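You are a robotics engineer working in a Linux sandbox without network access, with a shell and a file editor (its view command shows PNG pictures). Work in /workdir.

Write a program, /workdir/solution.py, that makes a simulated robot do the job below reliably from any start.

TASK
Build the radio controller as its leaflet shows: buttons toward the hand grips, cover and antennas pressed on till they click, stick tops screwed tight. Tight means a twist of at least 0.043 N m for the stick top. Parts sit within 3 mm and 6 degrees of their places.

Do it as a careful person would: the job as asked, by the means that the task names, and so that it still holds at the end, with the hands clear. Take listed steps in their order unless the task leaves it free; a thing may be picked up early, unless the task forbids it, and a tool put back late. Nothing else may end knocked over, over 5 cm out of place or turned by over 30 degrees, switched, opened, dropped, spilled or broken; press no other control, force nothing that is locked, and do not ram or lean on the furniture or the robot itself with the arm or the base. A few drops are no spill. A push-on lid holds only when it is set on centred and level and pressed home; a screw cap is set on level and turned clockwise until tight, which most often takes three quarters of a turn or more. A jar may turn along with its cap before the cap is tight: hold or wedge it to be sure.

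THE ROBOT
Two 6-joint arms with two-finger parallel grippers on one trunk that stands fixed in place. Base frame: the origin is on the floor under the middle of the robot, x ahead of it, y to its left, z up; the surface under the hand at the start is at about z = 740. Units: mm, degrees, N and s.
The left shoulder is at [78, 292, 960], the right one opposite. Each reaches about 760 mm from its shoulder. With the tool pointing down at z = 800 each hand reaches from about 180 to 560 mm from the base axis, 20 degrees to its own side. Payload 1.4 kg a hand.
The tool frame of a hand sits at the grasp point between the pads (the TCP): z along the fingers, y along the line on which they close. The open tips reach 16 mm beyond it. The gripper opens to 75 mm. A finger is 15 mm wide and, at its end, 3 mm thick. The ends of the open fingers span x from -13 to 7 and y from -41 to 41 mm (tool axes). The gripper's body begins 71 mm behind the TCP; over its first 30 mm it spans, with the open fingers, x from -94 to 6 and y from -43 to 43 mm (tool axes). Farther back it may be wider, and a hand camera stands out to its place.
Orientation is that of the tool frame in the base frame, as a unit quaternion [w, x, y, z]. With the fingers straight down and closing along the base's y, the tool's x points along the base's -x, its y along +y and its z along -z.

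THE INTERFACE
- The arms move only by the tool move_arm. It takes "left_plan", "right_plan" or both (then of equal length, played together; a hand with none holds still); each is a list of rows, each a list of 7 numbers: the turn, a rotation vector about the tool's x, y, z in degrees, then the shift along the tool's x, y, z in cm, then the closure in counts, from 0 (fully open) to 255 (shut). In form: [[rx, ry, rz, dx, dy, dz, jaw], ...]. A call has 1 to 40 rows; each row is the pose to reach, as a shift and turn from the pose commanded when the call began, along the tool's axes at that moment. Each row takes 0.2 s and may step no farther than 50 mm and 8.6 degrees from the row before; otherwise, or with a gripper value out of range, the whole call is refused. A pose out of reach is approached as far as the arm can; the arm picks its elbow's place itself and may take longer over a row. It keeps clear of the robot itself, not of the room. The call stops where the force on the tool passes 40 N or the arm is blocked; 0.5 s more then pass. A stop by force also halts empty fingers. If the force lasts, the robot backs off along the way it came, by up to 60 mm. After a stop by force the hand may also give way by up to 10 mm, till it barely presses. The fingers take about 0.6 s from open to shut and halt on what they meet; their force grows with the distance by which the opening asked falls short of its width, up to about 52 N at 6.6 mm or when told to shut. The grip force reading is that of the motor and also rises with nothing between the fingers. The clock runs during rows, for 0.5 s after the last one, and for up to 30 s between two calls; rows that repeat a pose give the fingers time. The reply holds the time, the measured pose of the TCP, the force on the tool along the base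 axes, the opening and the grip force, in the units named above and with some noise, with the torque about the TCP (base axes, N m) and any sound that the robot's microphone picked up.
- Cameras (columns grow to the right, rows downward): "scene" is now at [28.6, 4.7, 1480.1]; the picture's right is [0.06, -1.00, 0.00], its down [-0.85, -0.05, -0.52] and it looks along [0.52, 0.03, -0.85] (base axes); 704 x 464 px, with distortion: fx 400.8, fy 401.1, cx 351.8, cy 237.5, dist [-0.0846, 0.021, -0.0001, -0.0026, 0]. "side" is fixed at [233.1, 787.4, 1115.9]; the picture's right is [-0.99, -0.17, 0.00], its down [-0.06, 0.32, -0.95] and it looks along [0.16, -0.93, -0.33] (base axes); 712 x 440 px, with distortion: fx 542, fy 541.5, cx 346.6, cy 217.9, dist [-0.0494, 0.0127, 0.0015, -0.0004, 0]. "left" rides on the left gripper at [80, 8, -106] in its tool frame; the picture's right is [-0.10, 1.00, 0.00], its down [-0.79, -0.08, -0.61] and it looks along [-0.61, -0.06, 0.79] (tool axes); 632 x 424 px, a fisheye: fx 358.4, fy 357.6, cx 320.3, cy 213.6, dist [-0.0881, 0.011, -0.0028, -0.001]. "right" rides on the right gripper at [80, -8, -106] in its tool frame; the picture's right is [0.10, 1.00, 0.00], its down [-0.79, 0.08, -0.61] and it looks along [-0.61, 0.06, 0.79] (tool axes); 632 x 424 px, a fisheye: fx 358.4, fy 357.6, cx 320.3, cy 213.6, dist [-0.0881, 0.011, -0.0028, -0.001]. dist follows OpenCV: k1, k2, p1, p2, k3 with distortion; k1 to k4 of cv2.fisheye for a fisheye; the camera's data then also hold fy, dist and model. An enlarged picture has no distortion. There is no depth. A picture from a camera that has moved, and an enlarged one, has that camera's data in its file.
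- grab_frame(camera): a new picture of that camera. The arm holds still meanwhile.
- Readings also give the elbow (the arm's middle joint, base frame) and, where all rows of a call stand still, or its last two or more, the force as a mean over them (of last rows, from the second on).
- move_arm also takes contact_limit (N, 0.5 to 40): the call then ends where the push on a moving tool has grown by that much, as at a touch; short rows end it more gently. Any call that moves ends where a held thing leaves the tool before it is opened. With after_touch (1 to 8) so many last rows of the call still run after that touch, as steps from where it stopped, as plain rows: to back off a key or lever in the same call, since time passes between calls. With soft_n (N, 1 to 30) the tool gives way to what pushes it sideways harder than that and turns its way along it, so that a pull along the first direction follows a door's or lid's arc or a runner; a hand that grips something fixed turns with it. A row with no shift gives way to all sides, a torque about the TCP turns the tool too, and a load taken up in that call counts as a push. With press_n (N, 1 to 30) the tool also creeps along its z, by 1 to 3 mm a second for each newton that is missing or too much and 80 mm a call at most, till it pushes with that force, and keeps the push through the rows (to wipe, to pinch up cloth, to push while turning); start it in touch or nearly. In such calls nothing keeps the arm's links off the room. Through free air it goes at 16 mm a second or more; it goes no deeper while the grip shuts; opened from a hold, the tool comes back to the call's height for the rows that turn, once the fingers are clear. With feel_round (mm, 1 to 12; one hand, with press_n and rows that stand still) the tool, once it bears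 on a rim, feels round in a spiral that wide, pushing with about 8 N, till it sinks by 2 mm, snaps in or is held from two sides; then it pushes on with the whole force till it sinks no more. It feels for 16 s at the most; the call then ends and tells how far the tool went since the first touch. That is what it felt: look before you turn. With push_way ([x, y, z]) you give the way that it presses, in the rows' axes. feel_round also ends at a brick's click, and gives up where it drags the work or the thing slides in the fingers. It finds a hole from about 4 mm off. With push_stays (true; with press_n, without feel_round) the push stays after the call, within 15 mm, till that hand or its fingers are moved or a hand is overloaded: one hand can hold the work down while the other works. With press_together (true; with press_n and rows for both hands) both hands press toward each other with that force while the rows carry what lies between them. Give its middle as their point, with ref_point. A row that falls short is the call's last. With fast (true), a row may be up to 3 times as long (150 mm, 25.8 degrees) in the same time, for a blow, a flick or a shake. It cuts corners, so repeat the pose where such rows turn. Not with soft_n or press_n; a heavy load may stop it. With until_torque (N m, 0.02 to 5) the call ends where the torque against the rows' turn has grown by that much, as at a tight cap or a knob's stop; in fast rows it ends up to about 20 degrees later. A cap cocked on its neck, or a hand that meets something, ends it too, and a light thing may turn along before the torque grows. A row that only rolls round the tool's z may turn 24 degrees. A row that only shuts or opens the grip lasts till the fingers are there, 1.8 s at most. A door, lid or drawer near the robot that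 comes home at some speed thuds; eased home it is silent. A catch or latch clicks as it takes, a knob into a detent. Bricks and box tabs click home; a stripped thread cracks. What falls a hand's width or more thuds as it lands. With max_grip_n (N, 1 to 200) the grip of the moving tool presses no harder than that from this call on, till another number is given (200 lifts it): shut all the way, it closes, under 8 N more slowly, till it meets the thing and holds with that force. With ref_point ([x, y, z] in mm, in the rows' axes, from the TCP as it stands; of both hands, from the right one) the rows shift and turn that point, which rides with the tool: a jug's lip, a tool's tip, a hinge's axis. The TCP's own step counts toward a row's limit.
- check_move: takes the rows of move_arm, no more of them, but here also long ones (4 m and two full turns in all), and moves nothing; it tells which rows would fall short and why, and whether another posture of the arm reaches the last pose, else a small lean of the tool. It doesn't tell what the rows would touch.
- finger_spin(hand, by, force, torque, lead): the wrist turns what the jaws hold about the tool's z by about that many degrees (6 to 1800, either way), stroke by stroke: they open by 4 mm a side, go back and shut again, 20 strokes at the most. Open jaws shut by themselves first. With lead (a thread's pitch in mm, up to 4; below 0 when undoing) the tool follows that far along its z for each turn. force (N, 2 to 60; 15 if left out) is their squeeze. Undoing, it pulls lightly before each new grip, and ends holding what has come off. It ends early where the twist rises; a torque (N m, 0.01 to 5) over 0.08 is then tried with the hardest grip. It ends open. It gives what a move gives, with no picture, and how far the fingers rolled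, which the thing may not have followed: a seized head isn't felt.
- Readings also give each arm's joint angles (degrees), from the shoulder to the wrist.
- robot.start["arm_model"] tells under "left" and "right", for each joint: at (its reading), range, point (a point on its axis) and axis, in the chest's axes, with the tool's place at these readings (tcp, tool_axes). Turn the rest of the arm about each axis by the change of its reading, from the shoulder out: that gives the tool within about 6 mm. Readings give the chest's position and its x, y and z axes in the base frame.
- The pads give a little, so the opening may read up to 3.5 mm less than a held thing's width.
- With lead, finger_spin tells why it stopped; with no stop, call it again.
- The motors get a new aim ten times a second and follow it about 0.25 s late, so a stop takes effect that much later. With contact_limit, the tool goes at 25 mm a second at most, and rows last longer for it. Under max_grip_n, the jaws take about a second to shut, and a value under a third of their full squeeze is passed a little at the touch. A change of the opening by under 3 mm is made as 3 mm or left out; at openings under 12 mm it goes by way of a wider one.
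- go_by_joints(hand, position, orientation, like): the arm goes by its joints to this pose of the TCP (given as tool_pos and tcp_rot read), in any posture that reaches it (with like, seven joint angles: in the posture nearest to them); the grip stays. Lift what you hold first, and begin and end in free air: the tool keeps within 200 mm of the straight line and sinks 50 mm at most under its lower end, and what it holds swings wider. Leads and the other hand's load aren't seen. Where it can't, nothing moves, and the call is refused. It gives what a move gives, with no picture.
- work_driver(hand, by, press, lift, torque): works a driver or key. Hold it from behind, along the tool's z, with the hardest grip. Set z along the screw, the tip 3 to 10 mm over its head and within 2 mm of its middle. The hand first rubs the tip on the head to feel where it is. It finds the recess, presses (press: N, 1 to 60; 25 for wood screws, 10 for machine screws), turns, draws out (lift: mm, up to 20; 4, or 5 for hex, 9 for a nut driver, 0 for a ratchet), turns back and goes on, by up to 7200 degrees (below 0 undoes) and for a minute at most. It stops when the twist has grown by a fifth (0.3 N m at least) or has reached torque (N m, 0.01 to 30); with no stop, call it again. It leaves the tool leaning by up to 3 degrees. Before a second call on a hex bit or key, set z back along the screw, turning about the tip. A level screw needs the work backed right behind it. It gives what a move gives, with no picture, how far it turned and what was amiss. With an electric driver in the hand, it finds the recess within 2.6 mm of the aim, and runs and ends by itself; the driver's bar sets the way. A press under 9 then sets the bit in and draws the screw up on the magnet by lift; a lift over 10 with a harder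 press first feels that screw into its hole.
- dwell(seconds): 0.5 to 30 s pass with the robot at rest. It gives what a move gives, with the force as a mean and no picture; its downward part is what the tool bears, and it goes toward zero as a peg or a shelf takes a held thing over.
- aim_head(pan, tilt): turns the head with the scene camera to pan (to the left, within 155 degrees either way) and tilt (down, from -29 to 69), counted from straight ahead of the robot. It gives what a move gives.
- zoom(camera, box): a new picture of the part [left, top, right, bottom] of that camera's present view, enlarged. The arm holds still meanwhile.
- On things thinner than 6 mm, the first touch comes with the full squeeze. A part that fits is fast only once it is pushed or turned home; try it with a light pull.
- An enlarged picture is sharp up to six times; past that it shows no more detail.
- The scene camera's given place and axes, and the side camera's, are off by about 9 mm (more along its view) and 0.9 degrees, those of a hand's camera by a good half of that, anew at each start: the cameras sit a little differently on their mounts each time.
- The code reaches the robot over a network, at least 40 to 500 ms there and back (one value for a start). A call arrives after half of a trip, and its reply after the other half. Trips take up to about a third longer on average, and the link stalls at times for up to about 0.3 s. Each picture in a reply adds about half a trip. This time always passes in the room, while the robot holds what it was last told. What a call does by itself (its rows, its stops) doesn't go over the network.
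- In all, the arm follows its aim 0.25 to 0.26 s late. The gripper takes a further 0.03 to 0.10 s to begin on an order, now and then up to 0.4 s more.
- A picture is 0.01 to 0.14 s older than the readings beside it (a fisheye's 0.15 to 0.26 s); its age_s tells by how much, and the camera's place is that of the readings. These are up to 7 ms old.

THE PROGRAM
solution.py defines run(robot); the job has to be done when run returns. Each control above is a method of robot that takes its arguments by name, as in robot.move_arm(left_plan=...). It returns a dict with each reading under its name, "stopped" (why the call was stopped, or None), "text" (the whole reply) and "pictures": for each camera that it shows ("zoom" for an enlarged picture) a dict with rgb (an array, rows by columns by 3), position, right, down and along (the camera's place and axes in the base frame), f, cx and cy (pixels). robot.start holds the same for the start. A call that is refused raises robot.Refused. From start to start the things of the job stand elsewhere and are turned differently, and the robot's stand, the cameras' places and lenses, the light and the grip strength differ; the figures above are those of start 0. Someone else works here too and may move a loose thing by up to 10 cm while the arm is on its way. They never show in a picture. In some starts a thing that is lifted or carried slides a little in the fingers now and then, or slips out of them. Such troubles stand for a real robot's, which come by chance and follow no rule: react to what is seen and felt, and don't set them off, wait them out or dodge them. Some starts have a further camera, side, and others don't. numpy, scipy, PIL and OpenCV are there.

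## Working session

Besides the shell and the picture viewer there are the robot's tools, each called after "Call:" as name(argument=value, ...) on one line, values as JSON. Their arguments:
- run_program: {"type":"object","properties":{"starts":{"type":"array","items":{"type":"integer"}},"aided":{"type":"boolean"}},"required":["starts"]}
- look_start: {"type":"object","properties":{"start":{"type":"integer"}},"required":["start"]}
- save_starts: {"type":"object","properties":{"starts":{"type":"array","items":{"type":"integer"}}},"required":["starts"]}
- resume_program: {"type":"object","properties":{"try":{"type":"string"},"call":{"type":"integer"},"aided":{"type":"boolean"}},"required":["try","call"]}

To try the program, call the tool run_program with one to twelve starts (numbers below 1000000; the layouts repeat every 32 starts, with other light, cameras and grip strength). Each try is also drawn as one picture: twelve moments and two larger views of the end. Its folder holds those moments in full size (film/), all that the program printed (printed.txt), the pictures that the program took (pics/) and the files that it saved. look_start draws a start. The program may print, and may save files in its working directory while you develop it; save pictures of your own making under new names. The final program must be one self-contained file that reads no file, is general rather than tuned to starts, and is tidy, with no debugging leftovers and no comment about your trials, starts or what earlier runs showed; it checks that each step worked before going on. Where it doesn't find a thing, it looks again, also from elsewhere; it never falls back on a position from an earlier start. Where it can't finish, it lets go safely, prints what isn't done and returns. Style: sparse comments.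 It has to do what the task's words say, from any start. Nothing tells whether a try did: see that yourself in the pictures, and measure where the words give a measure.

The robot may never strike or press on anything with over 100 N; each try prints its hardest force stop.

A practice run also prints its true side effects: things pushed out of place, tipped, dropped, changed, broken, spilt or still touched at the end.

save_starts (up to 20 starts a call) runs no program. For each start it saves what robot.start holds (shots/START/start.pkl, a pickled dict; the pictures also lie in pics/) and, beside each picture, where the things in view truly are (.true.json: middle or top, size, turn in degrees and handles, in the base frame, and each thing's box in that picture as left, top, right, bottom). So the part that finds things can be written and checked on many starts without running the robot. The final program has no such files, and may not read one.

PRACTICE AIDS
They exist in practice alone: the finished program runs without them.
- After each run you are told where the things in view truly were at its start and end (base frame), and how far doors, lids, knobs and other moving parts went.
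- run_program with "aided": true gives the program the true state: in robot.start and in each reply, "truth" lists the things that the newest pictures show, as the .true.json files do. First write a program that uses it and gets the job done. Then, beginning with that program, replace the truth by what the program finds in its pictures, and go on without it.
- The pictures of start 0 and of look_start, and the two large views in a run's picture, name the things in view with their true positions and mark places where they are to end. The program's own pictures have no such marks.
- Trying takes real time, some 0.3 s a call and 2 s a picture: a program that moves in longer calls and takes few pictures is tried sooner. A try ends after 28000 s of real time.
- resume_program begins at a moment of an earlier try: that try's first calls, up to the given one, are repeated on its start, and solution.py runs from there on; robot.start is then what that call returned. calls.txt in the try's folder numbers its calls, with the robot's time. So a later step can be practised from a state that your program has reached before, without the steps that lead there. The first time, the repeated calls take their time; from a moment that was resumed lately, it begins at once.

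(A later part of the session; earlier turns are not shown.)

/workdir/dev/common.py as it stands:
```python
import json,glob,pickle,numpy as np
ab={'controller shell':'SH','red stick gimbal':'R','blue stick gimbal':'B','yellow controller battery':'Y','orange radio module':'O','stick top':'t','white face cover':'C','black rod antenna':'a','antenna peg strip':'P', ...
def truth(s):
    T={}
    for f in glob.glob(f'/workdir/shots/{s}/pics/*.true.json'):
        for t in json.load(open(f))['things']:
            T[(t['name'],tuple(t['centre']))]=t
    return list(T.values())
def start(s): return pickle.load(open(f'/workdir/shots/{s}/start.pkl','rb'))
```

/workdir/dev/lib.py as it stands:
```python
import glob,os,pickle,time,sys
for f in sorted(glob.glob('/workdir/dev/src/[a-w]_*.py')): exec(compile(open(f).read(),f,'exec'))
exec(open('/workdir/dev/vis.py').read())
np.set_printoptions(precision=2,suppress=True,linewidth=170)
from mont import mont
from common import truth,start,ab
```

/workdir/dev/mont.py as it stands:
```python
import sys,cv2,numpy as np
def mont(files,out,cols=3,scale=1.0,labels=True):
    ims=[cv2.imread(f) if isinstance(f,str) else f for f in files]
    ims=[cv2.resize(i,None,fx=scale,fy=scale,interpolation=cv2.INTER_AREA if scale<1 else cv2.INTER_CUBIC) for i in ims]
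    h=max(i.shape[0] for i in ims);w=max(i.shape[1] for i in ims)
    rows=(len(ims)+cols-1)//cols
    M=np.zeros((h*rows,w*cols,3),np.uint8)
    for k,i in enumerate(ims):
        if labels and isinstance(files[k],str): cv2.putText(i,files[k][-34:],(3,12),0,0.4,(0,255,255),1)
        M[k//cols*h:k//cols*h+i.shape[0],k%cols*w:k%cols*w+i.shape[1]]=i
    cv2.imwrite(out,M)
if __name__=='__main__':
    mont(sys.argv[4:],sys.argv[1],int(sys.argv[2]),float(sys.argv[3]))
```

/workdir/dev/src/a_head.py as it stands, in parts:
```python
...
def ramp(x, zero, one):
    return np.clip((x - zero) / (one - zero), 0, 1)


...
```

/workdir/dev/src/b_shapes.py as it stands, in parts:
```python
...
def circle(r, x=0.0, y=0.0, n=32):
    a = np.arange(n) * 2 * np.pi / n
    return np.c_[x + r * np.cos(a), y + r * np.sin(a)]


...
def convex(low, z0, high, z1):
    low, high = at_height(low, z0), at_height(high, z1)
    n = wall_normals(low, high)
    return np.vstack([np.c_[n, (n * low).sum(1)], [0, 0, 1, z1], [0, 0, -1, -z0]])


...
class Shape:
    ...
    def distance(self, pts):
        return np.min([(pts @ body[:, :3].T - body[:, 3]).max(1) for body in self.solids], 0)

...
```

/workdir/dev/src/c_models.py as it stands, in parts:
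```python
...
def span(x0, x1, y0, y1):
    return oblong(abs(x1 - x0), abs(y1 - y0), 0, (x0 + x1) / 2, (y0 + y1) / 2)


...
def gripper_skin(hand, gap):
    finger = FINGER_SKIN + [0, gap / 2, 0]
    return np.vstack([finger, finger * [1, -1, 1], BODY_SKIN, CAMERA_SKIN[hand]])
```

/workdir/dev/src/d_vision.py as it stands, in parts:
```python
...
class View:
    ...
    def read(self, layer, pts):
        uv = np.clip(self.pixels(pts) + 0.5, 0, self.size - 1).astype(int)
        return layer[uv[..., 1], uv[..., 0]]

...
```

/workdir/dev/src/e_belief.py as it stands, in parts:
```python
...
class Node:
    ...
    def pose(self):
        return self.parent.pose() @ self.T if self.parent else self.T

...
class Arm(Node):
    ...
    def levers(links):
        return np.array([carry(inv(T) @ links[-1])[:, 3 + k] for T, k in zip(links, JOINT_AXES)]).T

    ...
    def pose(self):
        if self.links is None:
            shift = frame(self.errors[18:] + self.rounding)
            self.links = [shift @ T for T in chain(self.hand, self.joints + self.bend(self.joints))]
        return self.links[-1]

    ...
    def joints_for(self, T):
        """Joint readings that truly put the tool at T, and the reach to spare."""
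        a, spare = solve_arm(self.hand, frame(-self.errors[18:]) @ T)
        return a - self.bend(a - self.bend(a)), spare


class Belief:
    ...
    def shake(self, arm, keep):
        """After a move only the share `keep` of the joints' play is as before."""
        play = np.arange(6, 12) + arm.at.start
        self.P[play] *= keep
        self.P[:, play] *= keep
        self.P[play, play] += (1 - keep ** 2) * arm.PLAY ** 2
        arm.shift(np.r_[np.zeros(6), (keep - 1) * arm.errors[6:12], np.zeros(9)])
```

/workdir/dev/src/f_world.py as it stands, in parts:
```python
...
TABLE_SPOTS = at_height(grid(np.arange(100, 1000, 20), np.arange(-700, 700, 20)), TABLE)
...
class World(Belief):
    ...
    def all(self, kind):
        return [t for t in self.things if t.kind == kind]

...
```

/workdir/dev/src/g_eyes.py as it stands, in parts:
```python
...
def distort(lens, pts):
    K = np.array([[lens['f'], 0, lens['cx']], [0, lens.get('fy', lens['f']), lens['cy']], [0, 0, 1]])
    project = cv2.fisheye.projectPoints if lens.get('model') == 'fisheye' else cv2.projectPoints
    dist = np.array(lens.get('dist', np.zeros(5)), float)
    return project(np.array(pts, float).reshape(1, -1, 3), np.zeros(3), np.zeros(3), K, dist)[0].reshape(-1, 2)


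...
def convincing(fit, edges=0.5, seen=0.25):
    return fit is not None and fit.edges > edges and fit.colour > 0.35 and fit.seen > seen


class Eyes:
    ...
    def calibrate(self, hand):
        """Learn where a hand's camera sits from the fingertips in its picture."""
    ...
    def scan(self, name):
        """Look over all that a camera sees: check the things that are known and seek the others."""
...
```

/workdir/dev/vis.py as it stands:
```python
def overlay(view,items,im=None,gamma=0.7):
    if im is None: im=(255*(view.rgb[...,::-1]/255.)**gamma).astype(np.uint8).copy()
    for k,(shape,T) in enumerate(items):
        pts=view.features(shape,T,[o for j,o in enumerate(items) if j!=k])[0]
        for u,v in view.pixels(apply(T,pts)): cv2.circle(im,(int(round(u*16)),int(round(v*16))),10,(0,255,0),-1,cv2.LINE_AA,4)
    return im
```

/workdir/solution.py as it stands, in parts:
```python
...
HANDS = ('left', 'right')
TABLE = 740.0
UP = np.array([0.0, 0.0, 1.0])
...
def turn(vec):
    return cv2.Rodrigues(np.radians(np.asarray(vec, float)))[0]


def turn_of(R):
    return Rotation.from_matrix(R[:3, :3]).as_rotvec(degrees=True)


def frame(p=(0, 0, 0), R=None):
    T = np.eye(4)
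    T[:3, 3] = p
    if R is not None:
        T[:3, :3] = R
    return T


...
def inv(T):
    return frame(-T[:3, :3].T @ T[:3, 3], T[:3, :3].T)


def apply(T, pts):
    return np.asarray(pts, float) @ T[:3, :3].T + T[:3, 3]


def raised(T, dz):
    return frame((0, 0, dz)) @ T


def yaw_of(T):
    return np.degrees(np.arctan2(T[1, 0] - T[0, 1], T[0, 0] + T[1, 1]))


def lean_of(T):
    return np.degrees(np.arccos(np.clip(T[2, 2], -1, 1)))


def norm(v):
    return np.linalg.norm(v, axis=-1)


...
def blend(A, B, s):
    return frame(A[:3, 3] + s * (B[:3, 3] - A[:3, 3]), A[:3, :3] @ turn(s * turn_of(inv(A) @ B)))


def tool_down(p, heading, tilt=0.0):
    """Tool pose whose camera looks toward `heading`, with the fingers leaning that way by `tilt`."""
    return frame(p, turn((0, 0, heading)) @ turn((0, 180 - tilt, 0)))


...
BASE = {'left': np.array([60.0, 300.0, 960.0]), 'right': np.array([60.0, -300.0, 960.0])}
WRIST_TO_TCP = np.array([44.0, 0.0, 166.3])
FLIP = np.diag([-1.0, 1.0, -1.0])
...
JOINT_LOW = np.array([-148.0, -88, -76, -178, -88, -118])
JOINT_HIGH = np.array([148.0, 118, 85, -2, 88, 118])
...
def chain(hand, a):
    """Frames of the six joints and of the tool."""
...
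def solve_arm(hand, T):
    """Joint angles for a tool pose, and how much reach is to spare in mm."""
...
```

View /workdir/view/m0.png

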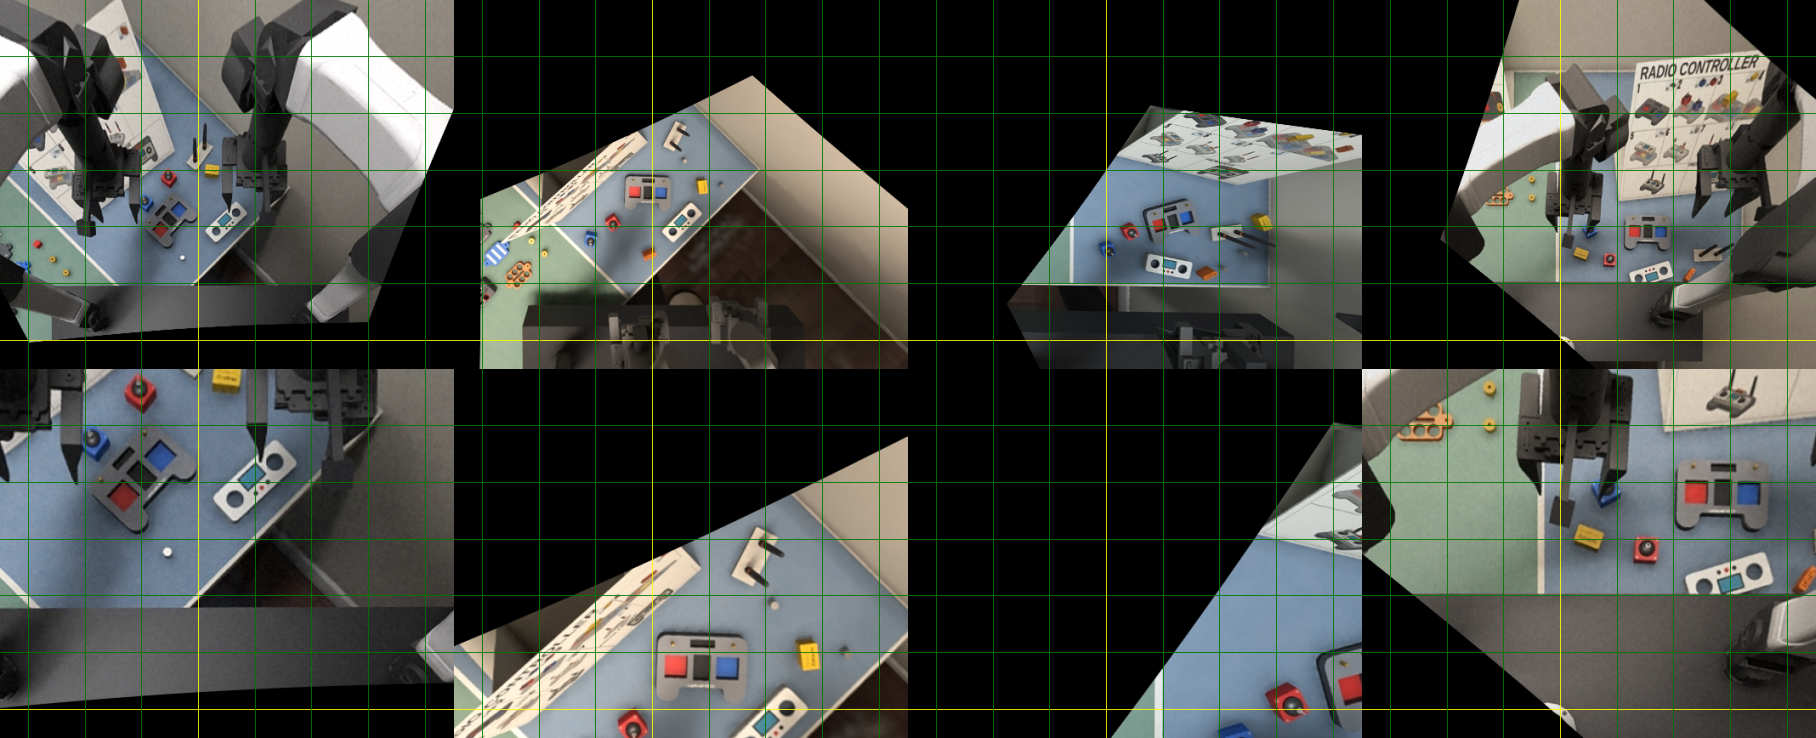

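```bash
cd /workdir/dev; cat > src/h_space.py <<'EOF'


# -------------------------------------------------------------- free space

PLATE = convex(span(-200, 150, -440, 440), 825, span(-200, 150, -440, 440), 910)


class Space:
    """What one hand has to keep clear of."""

    def __init__(self, world, hand, without=None):
        self.hand, self.arm = hand, world.arms[hand]
        self.bodies = [(t.shape, t.pose(), 14 if t.kind == 'leaflet' else 0 if t.built or t is world.shell else 2.5)
                       for t in world.things if t.found and t is not without and not isinstance(t.parent, Arm)]
        known = [world.mat_spots()] + [b[:2] + circle(170, 90, 0, 12) for b in BASE.values()] + [circle(220, 230, 0, 12)]
        known += [T[:2, 3] + circle(45, n=12) for _, T, _ in self.bodies]
        self.walls = ConvexHull(np.vstack(known)).equations

    def clearance(self, pts):
        least = min(pts[:, 2].min() - TABLE, (pts @ PLATE[:, :3].T - PLATE[:, 3]).max(1).min(),
                    12 - (pts[:, :2] @ self.walls[:, :2].T + self.walls[:, 2]).max(), 30)
        for shape, T, margin in self.bodies:
            near = pts[norm(pts[:, :2] - T[:2, 3]) < shape.radius + margin + least]
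            if len(near):
                least = min(least, shape.distance(apply(inv(T), near)).min() - margin)
        return least

    def strain(self, T):
        """0 for a pose in easy reach, up to about 1 at the arm's limits, infinite beyond."""
        a, spare = self.arm.joints_for(T)
        slack = min((a - JOINT_LOW).min(), (JOINT_HIGH - a).min())
        return np.inf if spare < 4 or slack < 0 else ramp(spare, 30, 4) ** 2 + ramp(slack, 8, 0) ** 2

    def polar(self, T):
        a = self.arm.joints_for(T)[0]
        w = T[:3, 3] - T[:3, :3] @ WRIST_TO_TCP - BASE[self.hand]
        azimuth = np.degrees(np.arctan2(w[1], w[0]))
        a = solve_arm(self.hand, T)[0]
        return np.array([azimuth, norm(w[:2]), T[2, 3], a[1:4].sum(), a[4], a[5]])

    def from_polar(self, u):
        R = turn((0, 0, u[0])) @ turn((0, u[3], 0)) @ turn((u[4], 0, 0)) @ turn((0, 0, u[5])) @ FLIP
        outward = turn((0, 0, u[0]))[:, 0]
        T = frame(np.r_[(BASE[self.hand] + u[1] * outward + R @ WRIST_TO_TCP)[:2], u[2]], R)
        return frame(min(self.arm.joints_for(T)[1] - 5, 0) * 1.1 * outward) @ T

    def route(self, goal, skin):
        """Tool poses that lead up, across and down to the goal, as low as is safe; None if there is no way."""
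        first, last = self.polar(self.arm.pose()), self.polar(goal)
        share = np.linspace(0, 1, 3 + int(np.abs((last - first) / (2.5, 18, 40, 5, 5, 7)).max()))[:, None]
        skin = skin[::2]
        for height in np.arange(min(first[2], last[2]), 1090, 15):
            for bulge in (0, -70, 60, -150):
                us = first + share * (last - first)
                us[:, 1] += bulge * np.sin(np.pi * share[:, 0]) ** 0.6 * (share[:, 0] < 1)
                us[:, 2] = np.maximum(us[:, 2], height)
                path = []
                for u in us:
                    path.append(self.from_polar(u))
                    pts = apply(path[-1], skin)
                    if self.clearance(pts - 18 * UP) < 2 or self.strain(path[-1]) == np.inf:
                        break
                else:
                    return path + [goal]
                if len(path) in (1, len(us)):
                    break
        return None
EOF
python3 - <<'EOF'
p='/workdir/dev/src/h_space.py'; s=open(p).read()
s=s.replace("""        a = self.arm.joints_for(T)[0]
        w = T[:3, 3] - T[:3, :3] @ WRIST_TO_TCP - BASE[self.hand]
        azimuth = np.degrees(np.arctan2(w[1], w[0]))
        a = solve_arm(self.hand, T)[0]
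        return np.array([azimuth, norm(w[:2])""","""        a, wrist = solve_arm(self.hand, T)[0], apply(T, -WRIST_TO_TCP) - BASE[self.hand]
        return np.array([a[0], norm(wrist[:2])""")
s=s.replace("np.sin(np.pi * share[:, 0]) ** 0.6 * (share[:, 0] < 1)","np.sqrt(4 * share * (1 - share))[:, 0]")
open(p,'w').write(s)
p='/workdir/dev/src/f_world.py'; s=open(p).read()
s+='''
    def mat_spots(self):
        solid = cv2.morphologyEx(self.mat.reshape(-1, 70).astype(np.uint8), cv2.MORPH_OPEN, np.ones((2, 2), np.uint8))
        return TABLE_SPOTS[(solid.ravel() > 0) & self.mat, :2]
'''
s=s.replace("cv2.morphologyEx(self.mat.reshape(-1, 70).astype(np.uint8), cv2.MORPH_OPEN, np.ones((2, 2), np.uint8))","cv2.blur(self.mat.reshape(-1, 70).astype(np.float32), (3, 3))").replace("solid.ravel() > 0)","solid.ravel() > 0.4)")
open(p,'w').write(s)
EOF
cat > src/i_motion.py <<'EOF'


# ------------------------------------------------------------------ motion

# How far a joint's aim has to lead it before it moves, in degrees.
BAND = np.array([0.14, 0.35, 0.31, 0.24, 0.19, 0.19])


class Trouble(Exception):
    pass


class Motion:
    """Moves the tools to true poses, keeping track of what the joints were last told."""

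    def __init__(self, robot, world):
        self.robot, self.world = robot, world
        self.aim = {hand: arm.joints for hand, arm in world.arms.items()}
        self.jaw = {hand: 0 for hand in HANDS}

    def play(self, hand, aims, gap=None, free=True, **options):
        arm, back = self.world.arms[hand], inv(chain(hand, self.aim[hand])[-1])
        if gap is not None:
            self.jaw[hand] = int(np.clip(round(255 * (1 - gap / 75)), 0, 255))
        steps = [back @ chain(hand, a)[-1] for a in aims]
        rows = [[*map(float, turn_of(D)), *map(float, D[:3, 3] / 10), self.jaw[hand]] for D in steps]
        before, reply = arm.joints, self.robot.move_arm(**{hand + '_plan': rows}, **options)
        arm.read(reply)
        self.world.shake(arm, (0.95 if free else 0.5) * np.exp(-np.abs(arm.joints - before).sum() / 40))
        miss = arm.joints - np.clip(before, aims[-1] - BAND, aims[-1] + BAND)
        astray = reply['stopped'] or free and np.abs(miss).max() > 0.9
        self.aim[hand] = aims[-1] + miss * (1 if astray else 0.15 if free else 0)
        return reply

    def leads(self, hand, joints):
        """Aims that make the joints follow a path in spite of their friction."""
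        last, side, aims = self.world.arms[hand].joints, 0, []
        for a in joints:
            side, last = np.clip(side + (a - last) / 0.07, -1, 1), a
            aims.append(a + side * BAND)
        return aims

    def steps(self, hand, poses, pace):
        """Joint angles for rows through the poses, eased at both ends, at up to `pace` mm a row."""
        arm = self.world.arms[hand]
        poses = [arm.pose()] + list(poses)
        lengths = [max(d / pace, angle / 7.5, 1e-6) for d, angle in map(gap_between, poses, poses[1:])]
        marks = np.r_[0, np.cumsum(lengths)]
        n = int(np.ceil(marks[-1] + (1.7 if marks[-1] * pace > 15 else 0)))
        speed = np.minimum(np.minimum(np.arange(n) + 1.3, n - np.arange(n) - 0.2) / 2.6, 1)
        at = np.interp(np.cumsum(speed) / speed.sum() * marks[-1], marks, np.arange(len(poses)))
        return [arm.joints_for(blend(poses[k], poses[k + 1], s - k))[0]
                for s, k in zip(at, np.minimum(at.astype(int), len(poses) - 2))]

    def follow(self, hand, poses, pace=12.0, gap=None, free=True):
        aims = self.leads(hand, self.steps(hand, poses, pace))
        for k in range(0, len(aims), 40):
            reply = self.play(hand, aims[k:k + 40], gap, free)
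            if reply['stopped']:
                raise Trouble(f"the {hand} arm stopped: {reply['stopped']}")
        return reply

    def travel(self, hand, goal, gap=None):
        arm, held = self.world.arms[hand], self.world.held(hand)
        skin = gripper_skin(hand, max(arm.gap, gap or 0))
        if held:
            skin = np.vstack([skin, apply(held.T, held.shape.edges[:, :3])])
        path = Space(self.world, hand).route(goal, skin)
        if path is None:
            raise Trouble(f'the {hand} arm has no clear way')
        return self.follow(hand, path, 28 if held else 38, gap)

    def grip(self, hand, gap, force=200):
        return self.play(hand, [self.aim[hand]] * 2, gap, free=False, max_grip_n=force)
EOF
cat > src/x_log.py <<'EOF'


import pickle, time, traceback, sys
np.set_printoptions(precision=2,suppress=True,linewidth=170)
_LOG=open('log.txt','w'); _CALLS=[]
def say(*a):
    print(f'[{len(_CALLS)}]',*a,file=_LOG); _LOG.flush()
def notes(r): return [t for t in r['text'].split('\n') if not t.startswith(('left_','right_','chest','t:','head')) and 'joints allow' not in t]
def _slim(r):
    r=dict(r); r['pictures']={k:dict(p,rgb=cv2.imencode('.png',p['rgb'])[1]) for k,p in (r.get('pictures') or {}).items()}; return r
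class Tap:
    def __init__(s,robot): s._r=robot; s.start=robot.start; s.Refused=robot.Refused; s._f=open('calls.pkl','wb'); pickle.dump(('start',{},_slim(robot.start)),s._f)
    def __getattr__(s,name):
        def call(**k):
            try: r=getattr(s._r,name)(**k)
            except s.Refused as e: say('REFUSED',name,e); pickle.dump((name,k,str(e)),s._f); raise
            _CALLS.append(name); pickle.dump((name,k,_slim(r)),s._f); s._f.flush()
            if name not in('zoom','grab_frame') and notes(r): say('NOTE',name,notes(r))
            return r
        return call
def _wrap(cls,name,fmt):
    f=getattr(cls,name)
    def g(self,*a,**k):
        t=time.process_time(); r=f(self,*a,**k); m=fmt(self,r,*a,**k)
        if m: say(name,m,f'{time.process_time()-t:.1f}s')
        return r
    setattr(cls,name,g)
def _fit(f): return 'none' if f is None else f'e{f.edges:.2f} c{f.colour:.2f} seen{f.seen:.2f}'
def _at(t): T=t.pose(); return f'{T[:3,3]} yaw {yaw_of(T):.1f} lean {lean_of(T):.1f}'
_wrap(Eyes,'match',lambda s,r,v,t,st,reach,*a:f'   {t.kind} n{len(st)} r{reach:.0f} {_fit(r)}' if not convincing(r,0.62) or len(a)<2 else None)
_wrap(Eyes,'track',lambda s,r,v,t:f'{t.kind} {_fit(r)} {_at(t)}')
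_wrap(Eyes,'identify',lambda s,r,v,t,*a:f'{t.kind} {r} {_at(t)}')
_wrap(Eyes,'calibrate',lambda s,r,h:f'{h} {r} {s.world.cameras[h].T[:3,3]}')
_wrap(Eyes,'scan',lambda s,r,n,*a:f'{n} missing {[t.kind for t in s.world.things if not t.found]} leaflet {s.leaflet_score:.2f}')
EOF
cat > e5.py <<'EOF'

def lookout(hand,az,r=250,z=1040,tilt=0):
    az*=1 if hand=='right' else -1
    return tool_down(np.r_[(BASE[hand]+r*turn((0,0,az))[:,0])[:2],z],az,tilt)
def run(robot):
    robot=Tap(robot); w=World(robot.start); e=Eyes(robot,w); m=Motion(robot,w)
    for h in HANDS: e.calibrate(h)
    for h in HANDS: m.travel(h,lookout(h,25),gap=30); e.calibrate(h)
    for c in ('scene','left','right','side'): e.scan(c)
    for h in HANDS:
        if all(t.found for t in w.things): break
        m.travel(h,lookout(h,0)); e.scan(h)
    for t in w.things: say('FINAL',t.kind,t.found,_at(t))
    for h in HANDS: say(h,w.arms[h].errors)
    pickle.dump([(t.kind,t.found,t.pose()) for t in w.things],open('found.pkl','wb'))
    if abs(w.shell.T[0,3]-408)>12 or abs(w.shell.T[1,3]-98)>12: return
    h='left'; arm=w.arms[h]
    for hd,tl,z in ((0,0,765),(-45,0,765),(-140,0,765),(-140,0,850),(0,0,830)):
        back=inv(chain(h,m.aim[h])[-1]); Ds=[back@tool_down((x,60,z),hd,tl) for x in range(300,100,-5)]
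        say(hd,tl,z); robot.check_move(left_plan=[[*map(float,turn_of(D)),*map(float,D[:3,3]/10),128] for D in Ds])
    for p,hd,tl in (((340,190),-20,0),((400,185),-20,30),((340,190),50,25)):
        T=tool_down((*p,740+17),hd,tl); m.travel(h,raised(T,30),gap=0); m.follow(h,[raised(T,5)]); a0=m.aim[h]; M=chain(h,a0)[-1]
        for d in (3,6,9,12,16,20,25,30,20,10,0):
            r=m.play(h,[solve_arm(h,raised(M,-d))[0]]*3,free=False)
            say('PRESS',d,arm.pose()[:3,3],arm.force,r[h+'_moment'],'e',arm.joints-m.aim[h],'tau',np.degrees(arm.levers(arm.links)[:3].T@(arm.pose()[:3,:3].T@arm.force))/1000+arm.levers(arm.links)[3:].T@(arm.pose()[:3,:3].T@r[h+'_moment']))
            if norm(arm.force)>28: break
        m.follow(h,[raised(T,40)])
EOF
cat > mk.sh <<'EOF'
#!/bin/bash
# mk.sh [extra files]: concatenates the sources into solution.py
cd /workdir/dev; cat src/[a-w]_*.py "$@" > ../solution.py; python3 -m py_compile ../solution.py && wc -l ../solution.py; rm -rf ../__pycache__
EOF
chmod +x mk.sh; ./mk.sh src/x_log.py e5.py
cat > t10.py <<'EOF'
exec(open('lib.py').read()); exec(open('src/x_log.py').read()); _LOG=sys.stdout
class Fake:
    def __init__(s,st): s.start=st
    def grab_frame(s,camera): return s.start
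    def zoom(s,camera,box):
        p=s.start['pictures'][camera]; K=np.array([[p['f'],0,p['cx']],[0,p['fy'],p['cy']],[0,0,1]])
        c=np.array([[box[i],box[j]] for i in(0,2) for j in(1,3)],float)[None]
        n=(cv2.fisheye.undistortPoints if p['model']=='fisheye' else cv2.undistortPoints)(c,K,p['dist']).reshape(-1,2)
        f=min(400/np.ptp(n,axis=0).max(),900); c=200-f*(n.max(0)+n.min(0))/2; u,v=np.meshgrid(np.arange(400)-c[0],np.arange(400)-c[1])
        w=distort(p,np.dstack([u,v,0*u+f])).reshape(400,400,2).astype('f4')
        return dict(pictures=dict(zoom=dict(rgb=cv2.remap(p['rgb'],w,None,cv2.INTER_CUBIC),f=f,cx=c[0],cy=c[1])))
r=Fake(start(0)); w=World(r.start); e=Eyes(r,w)
for h in HANDS: e.calibrate(h)
for c in ('left','scene'): e.scan(c)
exec(open('e5.py').read())
t=time.time(); p=Space(w,'left').route(lookout('left',25),gripper_skin('left',75)); print(len(p),time.time()-t,len(gripper_skin('left',75)))
m=Motion(r,w); print(np.array(m.leads('left',m.steps('left',p,38))))
EOF
python3 t10.py
```

```text
1268 ../solution.py
[0] calibrate left True [ 72.2    9.49 -98.97] 0.1s
[0] calibrate right True [  77.18   -7.41 -103.01] 0.2s
[0] match    shell n9 r26 e0.10 c0.88 seen1.00 0.3s
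[0] identify shell False [424.03 142.65 740.  ] yaw 32.5 lean 0.0 0.3s
[0] match    shell n9 r26 e0.81 c0.97 seen0.89 0.2s
[0] identify shell True [413.12 100.85 740.  ] yaw -42.2 lean 0.0 0.2s
[0] match    cover n39 r22 e0.85 c1.00 seen1.00 0.4s
[0] identify cover True [407.9  -92.65 740.  ] yaw -46.1 lean 0.0 0.4s
[0] match    red n6 r13 e0.57 c0.79 seen0.93 0.2s
[0] identify red True [554.82 104.97 740.  ] yaw 52.6 lean 0.0 0.2s
[0] match    blue n6 r13 e0.65 c0.93 seen1.00 0.2s
[0] identify blue True [469.78 183.79 740.  ] yaw 54.4 lean 0.0 0.2s
[0] match    strip n14 r17 e0.27 c0.40 seen0.97 0.1s
[0] identify strip False [280.35 -58.25 740.  ] yaw 0.0 lean 0.0 0.1s
[0] match    top n1 r9 e0.65 c1.00 seen1.00 0.0s
[0] identify top True [283.45  54.06 740.  ] yaw 0.1 lean 0.0 0.0s
[0] match    top n1 r9 none 0.0s
[0] identify top False [ 532.2  -106.81  740.  ] yaw 0.0 lean 0.0 0.0s
[0] track leaflet e0.82 c0.79 seen0.33 [519.29 253.49 740.03] yaw -50.4 lean 0.0 0.2s
[0] scan left missing ['battery', 'module', 'strip', 'antenna', 'antenna', 'top'] leaflet 1.39 2.2s
[0] track shell e0.77 c0.97 seen1.00 [407.62  97.39 739.98] yaw -42.9 lean 0.0 0.2s
[0] track cover e0.87 c1.00 seen0.90 [400.03 -95.69 740.02] yaw -47.1 lean 0.0 0.1s
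[0] match    battery n12 r12 e0.83 c1.00 seen0.79 0.1s
[0] identify battery True [572.74 -47.05 740.  ] yaw 173.4 lean 0.0 0.1s
[0] match    strip n14 r17 e0.73 c0.80 seen1.00 0.1s
[0] identify strip True [631.83  -4.87 740.  ] yaw 143.8 lean 0.0 0.1s
[0] match    top n1 r9 none 0.0s
[0] identify top False [505.81 264.79 740.  ] yaw 0.0 lean 0.0 0.0s
[0] match    top n1 r9 none 0.0s
[0] identify top False [ 533.99 -172.31  740.  ] yaw 0.0 lean 0.0 0.0s
[0] match    top n1 r9 none 0.0s
[0] identify top False [ 544.25 -137.81  740.  ] yaw 0.0 lean 0.0 0.0s
[0] match    leaflet n15 r45 e0.57 c0.84 seen0.60 0.2s
[0] match    leaflet n27 r48 e0.58 c0.84 seen0.60 0.3s
[0] track leaflet e0.57 c0.84 seen0.60 [523.25 246.42 740.01] yaw -50.9 lean 0.0 0.5s
[0] scan scene missing ['module', 'antenna', 'antenna', 'top'] leaflet 1.54 1.8sTraceback (most recent call last):
  File "/workdir/dev/t10.py", line 16, in <module>
    t=time.time(); p=Space(w,'left').route(lookout('left',25),gripper_skin('left',75)); print(len(p),time.time()-t,len(gripper_skin('left',75)))
                                                                                              ~~~^^^
TypeError: object of type 'NoneType' has no len()
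```

```bash
cd /workdir/dev; sed -i 's/r=250,z=1040,tilt=0/r=260,z=1005,tilt=0/' e5.py; python3 t10.py | tail -12; ./mk.sh src/x_log.py e5.py
```

```text
[0] match    top n1 r9 none 0.0s
[0] identify top False [ 544.25 -137.81  740.  ] yaw 0.0 lean 0.0 0.0s
[0] match    leaflet n15 r45 e0.57 c0.84 seen0.60 0.2s
[0] match    leaflet n27 r48 e0.58 c0.84 seen0.60 0.3s
[0] track leaflet e0.57 c0.84 seen0.60 [523.25 246.42 740.01] yaw -50.9 lean 0.0 0.5s
[0] scan scene missing ['module', 'antenna', 'antenna', 'top'] leaflet 1.54 1.7s
7 0.003939151763916016 578
[[-24.49   4.83   4.35  -9.73  -0.7   20.66]
 [-24.57   5.21   3.62  -9.49  -1.08  14.5 ]
 [-24.64   5.66   2.77  -9.34  -1.5    7.54]
 [-24.69   5.96   2.16  -9.27  -1.8    2.73]
 [-24.71   6.1    1.9   -9.24  -1.93   0.59]]
1268 ../solution.py
```

Call:
run_program(starts=[0,1,5,7,12,13,15,26], aided=true)

```text
start 0: the program crashed; ended at 1 s after 2 calls; force stops 0; side effects: none; picture: runs/009_start0/film.png
truly, at the start (base frame, mm): controller shell middle [408.0, 98.0, 752.0], turned -43.0 degrees; red stick gimbal middle [551.0, 103.0, 762.0], turned -38.0 degrees; blue stick gimbal middle [468.0, 183.0, 762.0], turned -127.0 degrees; yellow controller battery middle [575.0, -44.0, 750.0], turned -7.0 degrees; orange radio module middle [612.0, -120.0, 753.0], turned 82.0 degrees; stick top middle [521.0, -103.0, 749.0], turned 122.0 degrees; stick top middle [280.0, 57.0, 749.0], turned -152.0 degrees; white face cover middle [401.0, -92.0, 747.0], turned -47.0 degrees; black rod antenna middle [613.0, 14.0, 790.0], turned -36.0 degrees; black rod antenna middle [657.0, -18.0, 790.0], turned -36.0 degrees; radio controller leaflet middle [599.0, 308.0, 873.0], turned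 -52.0 degrees; brass thumb nut middle [232.0, 458.0, 746.0], turned -45.0 degrees; brass thumb nut middle [278.0, 504.0, 746.0], turned -45.0 degrees; antenna peg strip middle [635.0, -2.0, 748.0], turned -36.0 degrees
truly, at the end (base frame, mm): controller shell middle [408.0, 98.0, 752.0], turned -43.0 degrees; red stick gimbal middle [551.0, 103.0, 762.0], turned -38.0 degrees; blue stick gimbal middle [468.0, 183.0, 762.0], turned -127.0 degrees; yellow controller battery middle [575.0, -44.0, 750.0], turned -7.0 degrees; orange radio module middle [612.0, -120.0, 753.0], turned 82.0 degrees; stick top middle [521.0, -103.0, 749.0], turned 122.0 degrees; stick top middle [280.0, 57.0, 749.0], turned -152.0 degrees; white face cover middle [401.0, -92.0, 747.0], turned -47.0 degrees; black rod antenna middle [613.0, 14.0, 790.0], turned -36.0 degrees; black rod antenna middle [657.0, -18.0, 790.0], turned -36.0 degrees; radio controller leaflet middle [599.0, 308.0, 873.0], turned -52.0 degrees; brass thumb nut middle [232.0, 458.0, 746.0], turned -45.0 degrees; brass thumb nut middle [278.0, 504.0, 746.0], turned -45.0 degrees; antenna peg strip middle [635.0, -2.0, 748.0], turned -36.0 degrees
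Traceback (most recent call last):
  File "solution.py", line 1249, in run
    for h in HANDS: m.travel(h,lookout(h,25),gap=30); e.calibrate(h)
                    ~~~~~~~~^^^^^^^^^^^^^^^^^^^^^^^^
  File "solution.py", line 1203, in travel
    raise Trouble(f'the {hand} arm has no clear way')
<run_path>.Trouble: the left arm has no clear way

start 1: the program crashed; ended at 0 s after 2 calls; force stops 0; side effects: none; picture: runs/009_start1/film.png
truly, at the start (base frame, mm): controller shell middle [335.0, -127.0, 752.0], turned -87.0 degrees; red stick gimbal middle [306.0, 60.0, 762.0], turned -21.0 degrees; blue stick gimbal middle [231.0, 36.0, 762.0], turned 163.0 degrees; yellow controller battery middle [241.0, -296.0, 750.0], turned -153.0 degrees; orange radio module middle [241.0, -385.0, 753.0], turned 110.0 degrees; stick top middle [434.0, -189.0, 749.0], turned -12.0 degrees; stick top middle [207.0, -36.0, 749.0], turned -121.0 degrees; white face cover middle [223.0, -165.0, 747.0], turned -90.0 degrees; black rod antenna middle [387.0, -299.0, 790.0], turned -110.0 degrees; black rod antenna middle [368.0, -350.0, 790.0], turned -110.0 degrees; antenna peg strip middle [377.0, -325.0, 748.0], turned -110.0 degrees; radio controller leaflet middle [584.0, -126.0, 873.0], turned -91.0 degrees; brass thumb nut middle [488.0, 260.0, 746.0], turned -90.0 degrees; brass thumb nut middle [553.0, 260.0, 746.0], turned -90.0 degrees
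truly, at the end (base frame, mm): controller shell middle [335.0, -127.0, 752.0], turned -87.0 degrees; red stick gimbal middle [306.0, 60.0, 762.0], turned -21.0 degrees; blue stick gimbal middle [231.0, 36.0, 762.0], turned 163.0 degrees; yellow controller battery middle [241.0, -296.0, 750.0], turned -153.0 degrees; orange radio module middle [241.0, -385.0, 753.0], turned 110.0 degrees; stick top middle [434.0, -189.0, 749.0], turned -12.0 degrees; stick top middle [207.0, -36.0, 749.0], turned -121.0 degrees; white face cover middle [223.0, -165.0, 747.0], turned -90.0 degrees; black rod antenna middle [387.0, -299.0, 790.0], turned -110.0 degrees; black rod antenna middle [368.0, -350.0, 790.0], turned -110.0 degrees; antenna peg strip middle [377.0, -325.0, 748.0], turned -110.0 degrees; radio controller leaflet middle [584.0, -126.0, 873.0], turned -91.0 degrees; brass thumb nut middle [488.0, 260.0, 746.0], turned -90.0 degrees; brass thumb nut middle [553.0, 260.0, 746.0], turned -90.0 degrees
Traceback (most recent call last):
  File "solution.py", line 1249, in run
    for h in HANDS: m.travel(h,lookout(h,25),gap=30); e.calibrate(h)
                    ~~~~~~~~^^^^^^^^^^^^^^^^^^^^^^^^
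  File "solution.py", line 1203, in travel
    raise Trouble(f'the {hand} arm has no clear way')
<run_path>.Trouble: the left arm has no clear way

start 5: the program crashed; ended at 1 s after 2 calls; force stops 0; side effects: none; picture: runs/009_start5/film.png
truly, at the start (base frame, mm): controller shell middle [450.0, 53.0, 752.0], turned -71.0 degrees; red stick gimbal middle [296.0, 251.0, 762.0], turned -101.0 degrees; blue stick gimbal middle [394.0, 245.0, 762.0], turned 172.0 degrees; yellow controller battery middle [297.0, 148.0, 750.0], turned -152.0 degrees; orange radio module middle [645.0, -201.0, 753.0], turned -122.0 degrees; stick top middle [689.0, -86.0, 749.0], turned 145.0 degrees; stick top middle [299.0, -27.0, 749.0], turned 71.0 degrees; white face cover middle [530.0, -157.0, 747.0], turned 145.0 degrees; black rod antenna middle [589.0, -9.0, 790.0], turned -54.0 degrees; black rod antenna middle [621.0, -53.0, 790.0], turned -54.0 degrees; brass thumb nut middle [267.0, 423.0, 746.0], turned -45.0 degrees; antenna peg strip middle [605.0, -31.0, 748.0], turned -54.0 degrees; brass thumb nut middle [313.0, 469.0, 746.0], turned -45.0 degrees; radio controller leaflet middle [702.0, 129.0, 873.0], turned -48.0 degrees
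truly, at the end (base frame, mm): controller shell middle [450.0, 53.0, 752.0], turned -71.0 degrees; red stick gimbal middle [296.0, 251.0, 762.0], turned -101.0 degrees; blue stick gimbal middle [394.0, 245.0, 762.0], turned 172.0 degrees; yellow controller battery middle [297.0, 148.0, 750.0], turned -152.0 degrees; orange radio module middle [645.0, -201.0, 753.0], turned -122.0 degrees; stick top middle [689.0, -86.0, 749.0], turned 145.0 degrees; stick top middle [299.0, -27.0, 749.0], turned 71.0 degrees; white face cover middle [530.0, -157.0, 747.0], turned 145.0 degrees; black rod antenna middle [589.0, -9.0, 790.0], turned -54.0 degrees; black rod antenna middle [621.0, -53.0, 790.0], turned -54.0 degrees; brass thumb nut middle [267.0, 423.0, 746.0], turned -45.0 degrees; antenna peg strip middle [605.0, -31.0, 748.0], turned -54.0 degrees; brass thumb nut middle [313.0, 469.0, 746.0], turned -45.0 degrees; radio controller leaflet middle [702.0, 129.0, 873.0], turned -48.0 degrees
Traceback (most recent call last):
  File "solution.py", line 1249, in run
    for h in HANDS: m.travel(h,lookout(h,25),gap=30); e.calibrate(h)
                    ~~~~~~~~^^^^^^^^^^^^^^^^^^^^^^^^
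  File "solution.py", line 1203, in travel
    raise Trouble(f'the {hand} arm has no clear way')
<run_path>.Trouble: the left arm has no clear way

start 7: the program crashed; ended at 1 s after 2 calls; force stops 0; side effects: none; picture: runs/009_start7/film.png
truly, at the start (base frame, mm): controller shell middle [487.0, 36.0, 752.0], turned 28.0 degrees; red stick gimbal middle [414.0, 156.0, 762.0], turned 45.0 degrees; blue stick gimbal middle [292.0, 152.0, 762.0], turned 47.0 degrees; yellow controller battery middle [512.0, -125.0, 750.0], turned 80.0 degrees; orange radio module middle [732.0, -102.0, 753.0], turned 157.0 degrees; stick top middle [686.0, -28.0, 749.0], turned -15.0 degrees; stick top middle [512.0, -230.0, 749.0], turned 118.0 degrees; white face cover middle [348.0, -58.0, 747.0], turned -49.0 degrees; black rod antenna middle [589.0, -61.0, 790.0], turned -33.0 degrees; black rod antenna middle [634.0, -91.0, 790.0], turned -33.0 degrees; brass thumb nut middle [267.0, 423.0, 746.0], turned -45.0 degrees; brass thumb nut middle [313.0, 469.0, 746.0], turned -45.0 degrees; orange cell grid middle [186.0, 518.0, 744.0], turned -45.0 degrees; red dust cap middle [366.0, 522.0, 747.0], turned -45.0 degrees; blue contact board middle [264.0, 596.0, 744.0], turned -45.0 degrees; grey pack lid middle [327.0, 660.0, 748.0], turned -45.0 degrees
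truly, at the end (base frame, mm): controller shell middle [487.0, 36.0, 752.0], turned 28.0 degrees; red stick gimbal middle [414.0, 156.0, 762.0], turned 45.0 degrees; blue stick gimbal middle [292.0, 152.0, 762.0], turned 47.0 degrees; yellow controller battery middle [512.0, -125.0, 750.0], turned 80.0 degrees; orange radio module middle [732.0, -102.0, 753.0], turned 157.0 degrees; stick top middle [686.0, -28.0, 749.0], turned -15.0 degrees; stick top middle [512.0, -230.0, 749.0], turned 118.0 degrees; white face cover middle [348.0, -58.0, 747.0], turned -49.0 degrees; black rod antenna middle [589.0, -61.0, 790.0], turned -33.0 degrees; black rod antenna middle [634.0, -91.0, 790.0], turned -33.0 degrees; brass thumb nut middle [267.0, 423.0, 746.0], turned -45.0 degrees; brass thumb nut middle [313.0, 469.0, 746.0], turned -45.0 degrees; orange cell grid middle [186.0, 518.0, 744.0], turned -45.0 degrees; red dust cap middle [366.0, 522.0, 747.0], turned -45.0 degrees; blue contact board middle [264.0, 596.0, 744.0], turned -45.0 degrees; grey pack lid middle [327.0, 660.0, 748.0], turned -45.0 degrees
Traceback (most recent call last):
  File "solution.py", line 1249, in run
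    for h in HANDS: m.travel(h,lookout(h,25),gap=30); e.calibrate(h)
                    ~~~~~~~~^^^^^^^^^^^^^^^^^^^^^^^^
  File "solution.py", line 1203, in travel
    raise Trouble(f'the {hand} arm has no clear way')
<run_path>.Trouble: the left arm has no clear way

start 12: the program crashed; ended at 1 s after 2 calls; force stops 0; side effects: none; picture: runs/009_start12/film.png
truly, at the start (base frame, mm): controller shell middle [491.0, 46.0, 752.0], turned -24.0 degrees; red stick gimbal middle [374.0, 340.0, 762.0], turned 1.0 degrees; blue stick gimbal middle [393.0, 230.0, 762.0], turned -84.0 degrees; yellow controller battery middle [703.0, 0.0, 750.0], turned 47.0 degrees; orange radio module middle [558.0, -212.0, 753.0], turned 114.0 degrees; stick top middle [318.0, 16.0, 749.0], turned 132.0 degrees; stick top middle [407.0, -49.0, 749.0], turned 171.0 degrees; white face cover middle [594.0, -141.0, 747.0], turned 141.0 degrees; black rod antenna middle [645.0, -27.0, 790.0], turned -44.0 degrees; black rod antenna middle [684.0, -64.0, 790.0], turned -44.0 degrees; radio controller leaflet middle [680.0, 254.0, 873.0], turned -37.0 degrees; brass thumb nut middle [302.0, 458.0, 746.0], turned -45.0 degrees; brass thumb nut middle [348.0, 504.0, 746.0], turned -45.0 degrees; antenna peg strip middle [665.0, -46.0, 748.0], turned -44.0 degrees; red dust cap middle [401.0, 557.0, 747.0], turned -45.0 degrees
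truly, at the end (base frame, mm): controller shell middle [491.0, 46.0, 752.0], turned -24.0 degrees; red stick gimbal middle [374.0, 340.0, 762.0], turned 1.0 degrees; blue stick gimbal middle [393.0, 230.0, 762.0], turned -84.0 degrees; yellow controller battery middle [703.0, 0.0, 750.0], turned 47.0 degrees; orange radio module middle [558.0, -212.0, 753.0], turned 114.0 degrees; stick top middle [318.0, 16.0, 749.0], turned 132.0 degrees; stick top middle [407.0, -49.0, 749.0], turned 171.0 degrees; white face cover middle [594.0, -141.0, 747.0], turned 141.0 degrees; black rod antenna middle [645.0, -27.0, 790.0], turned -44.0 degrees; black rod antenna middle [684.0, -64.0, 790.0], turned -44.0 degrees; radio controller leaflet middle [680.0, 254.0, 873.0], turned -37.0 degrees; brass thumb nut middle [302.0, 458.0, 746.0], turned -45.0 degrees; brass thumb nut middle [348.0, 504.0, 746.0], turned -45.0 degrees; antenna peg strip middle [665.0, -46.0, 748.0], turned -44.0 degrees; red dust cap middle [401.0, 557.0, 747.0], turned -45.0 degrees
Traceback (most recent call last):
  File "solution.py", line 1249, in run
    for h in HANDS: m.travel(h,lookout(h,25),gap=30); e.calibrate(h)
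                    ~~~~~~~~^^^^^^^^^^^^^^^^^^^^^^^^
  File "solution.py", line 1203, in travel
    raise Trouble(f'the {hand} arm has no clear way')
<run_path>.Trouble: the left arm has no clear way

start 13: the program crashed; ended at 0 s after 2 calls; force stops 0; side effects: none; picture: runs/009_start13/film.png
truly, at the start (base frame, mm): controller shell middle [364.0, -300.0, 752.0], turned -91.0 degrees; red stick gimbal middle [266.0, -166.0, 762.0], turned 176.0 degrees; blue stick gimbal middle [372.0, -96.0, 762.0], turned 28.0 degrees; yellow controller battery middle [288.0, -65.0, 750.0], turned -20.0 degrees; orange radio module middle [214.0, -446.0, 753.0], turned -32.0 degrees; stick top middle [208.0, -540.0, 749.0], turned -110.0 degrees; stick top middle [303.0, -612.0, 749.0], turned -132.0 degrees; white face cover middle [215.0, -313.0, 747.0], turned 107.0 degrees; black rod antenna middle [286.0, -490.0, 790.0], turned -87.0 degrees; black rod antenna middle [289.0, -544.0, 790.0], turned -87.0 degrees; antenna peg strip middle [287.0, -517.0, 748.0], turned -87.0 degrees; brass thumb nut middle [488.0, 110.0, 746.0], turned -90.0 degrees; radio controller leaflet middle [596.0, -399.0, 873.0], turned -84.0 degrees; brass thumb nut middle [553.0, 110.0, 746.0], turned -90.0 degrees; orange cell grid middle [498.0, 235.0, 744.0], turned -90.0 degrees; red dust cap middle [628.0, 110.0, 747.0], turned -90.0 degrees
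truly, at the end (base frame, mm): controller shell middle [364.0, -300.0, 752.0], turned -91.0 degrees; red stick gimbal middle [266.0, -166.0, 762.0], turned 176.0 degrees; blue stick gimbal middle [372.0, -96.0, 762.0], turned 28.0 degrees; yellow controller battery middle [288.0, -65.0, 750.0], turned -20.0 degrees; orange radio module middle [214.0, -446.0, 753.0], turned -32.0 degrees; stick top middle [208.0, -540.0, 749.0], turned -110.0 degrees; stick top middle [303.0, -612.0, 749.0], turned -132.0 degrees; white face cover middle [215.0, -313.0, 747.0], turned 107.0 degrees; black rod antenna middle [286.0, -490.0, 790.0], turned -87.0 degrees; black rod antenna middle [289.0, -544.0, 790.0], turned -87.0 degrees; antenna peg strip middle [287.0, -517.0, 748.0], turned -87.0 degrees; brass thumb nut middle [488.0, 110.0, 746.0], turned -90.0 degrees; radio controller leaflet middle [596.0, -399.0, 873.0], turned -84.0 degrees; brass thumb nut middle [553.0, 110.0, 746.0], turned -90.0 degrees; orange cell grid middle [498.0, 235.0, 744.0], turned -90.0 degrees; red dust cap middle [628.0, 110.0, 747.0], turned -90.0 degrees
Traceback (most recent call last):
  File "solution.py", line 1249, in run
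    for h in HANDS: m.travel(h,lookout(h,25),gap=30); e.calibrate(h)
                    ~~~~~~~~^^^^^^^^^^^^^^^^^^^^^^^^
  File "solution.py", line 1203, in travel
    raise Trouble(f'the {hand} arm has no clear way')
<run_path>.Trouble: the left arm has no clear way

start 15: the program crashed; ended at 0 s after 2 calls; force stops 0; side effects: none; picture: runs/009_start15/film.png
truly, at the start (base frame, mm): controller shell middle [391.0, 100.0, 752.0], turned -38.0 degrees; red stick gimbal middle [363.0, 323.0, 762.0], turned -4.0 degrees; blue stick gimbal middle [293.0, 224.0, 762.0], turned 145.0 degrees; yellow controller battery middle [443.0, -144.0, 750.0], turned -138.0 degrees; orange radio module middle [636.0, 69.0, 753.0], turned 17.0 degrees; stick top middle [538.0, 45.0, 749.0], turned 135.0 degrees; stick top middle [562.0, -130.0, 749.0], turned -116.0 degrees; white face cover middle [308.0, -24.0, 747.0], turned -49.0 degrees; black rod antenna middle [492.0, -28.0, 790.0], turned -68.0 degrees; black rod antenna middle [512.0, -78.0, 790.0], turned -68.0 degrees; antenna peg strip middle [502.0, -53.0, 748.0], turned -68.0 degrees; radio controller leaflet middle [606.0, 315.0, 873.0], turned -45.0 degrees; brass thumb nut middle [197.0, 494.0, 746.0], turned -45.0 degrees
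truly, at the end (base frame, mm): controller shell middle [391.0, 100.0, 752.0], turned -38.0 degrees; red stick gimbal middle [363.0, 323.0, 762.0], turned -4.0 degrees; blue stick gimbal middle [293.0, 224.0, 762.0], turned 145.0 degrees; yellow controller battery middle [443.0, -144.0, 750.0], turned -138.0 degrees; orange radio module middle [636.0, 69.0, 753.0], turned 17.0 degrees; stick top middle [538.0, 45.0, 749.0], turned 135.0 degrees; stick top middle [562.0, -130.0, 749.0], turned -116.0 degrees; white face cover middle [308.0, -24.0, 747.0], turned -49.0 degrees; black rod antenna middle [492.0, -28.0, 790.0], turned -68.0 degrees; black rod antenna middle [512.0, -78.0, 790.0], turned -68.0 degrees; antenna peg strip middle [502.0, -53.0, 748.0], turned -68.0 degrees; radio controller leaflet middle [606.0, 315.0, 873.0], turned -45.0 degrees; brass thumb nut middle [197.0, 494.0, 746.0], turned -45.0 degrees
Traceback (most recent call last):
  File "solution.py", line 1249, in run
    for h in HANDS: m.travel(h,lookout(h,25),gap=30); e.calibrate(h)
                    ~~~~~~~~^^^^^^^^^^^^^^^^^^^^^^^^
  File "solution.py", line 1203, in travel
    raise Trouble(f'the {hand} arm has no clear way')
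<run_path>.Trouble: the left arm has no clear way

start 26: the program crashed; ended at 1 s after 2 calls; force stops 0; side effects: none; picture: runs/009_start26/film.png
truly, at the start (base frame, mm): controller shell middle [434.0, 168.0, 752.0], turned -44.0 degrees; red stick gimbal middle [225.0, 276.0, 762.0], turned 69.0 degrees; blue stick gimbal middle [675.0, 43.0, 762.0], turned -175.0 degrees; yellow controller battery middle [510.0, -92.0, 750.0], turned -77.0 degrees; orange radio module middle [467.0, -56.0, 753.0], turned -151.0 degrees; stick top middle [274.0, 130.0, 749.0], turned -131.0 degrees; stick top middle [552.0, -155.0, 749.0], turned -22.0 degrees; white face cover middle [391.0, 51.0, 747.0], turned -51.0 degrees; black rod antenna middle [580.0, 24.0, 790.0], turned -40.0 degrees; black rod antenna middle [621.0, -11.0, 790.0], turned -40.0 degrees; radio controller leaflet middle [591.0, 343.0, 873.0], turned -49.0 degrees; antenna peg strip middle [601.0, 6.0, 748.0], turned -40.0 degrees; brass thumb nut middle [232.0, 529.0, 746.0], turned -45.0 degrees; brass thumb nut middle [278.0, 575.0, 746.0], turned -45.0 degrees
truly, at the end (base frame, mm): controller shell middle [434.0, 168.0, 752.0], turned -44.0 degrees; red stick gimbal middle [225.0, 276.0, 762.0], turned 69.0 degrees; blue stick gimbal middle [675.0, 43.0, 762.0], turned -175.0 degrees; yellow controller battery middle [510.0, -92.0, 750.0], turned -77.0 degrees; orange radio module middle [467.0, -56.0, 753.0], turned -151.0 degrees; stick top middle [274.0, 130.0, 749.0], turned -131.0 degrees; stick top middle [552.0, -155.0, 749.0], turned -22.0 degrees; white face cover middle [391.0, 51.0, 747.0], turned -51.0 degrees; black rod antenna middle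 [580.0, 24.0, 790.0], turned -40.0 degrees; black rod antenna middle [621.0, -11.0, 790.0], turned -40.0 degrees; radio controller leaflet middle [591.0, 343.0, 873.0], turned -49.0 degrees; antenna peg strip middle [601.0, 6.0, 748.0], turned -40.0 degrees; brass thumb nut middle [232.0, 529.0, 746.0], turned -45.0 degrees; brass thumb nut middle [278.0, 575.0, 746.0], turned -45.0 degrees
Traceback (most recent call last):
  File "solution.py", line 1249, in run
    for h in HANDS: m.travel(h,lookout(h,25),gap=30); e.calibrate(h)
                    ~~~~~~~~^^^^^^^^^^^^^^^^^^^^^^^^
  File "solution.py", line 1203, in travel
    raise Trouble(f'the {hand} arm has no clear way')
<run_path>.Trouble: the left arm has no clear way
```

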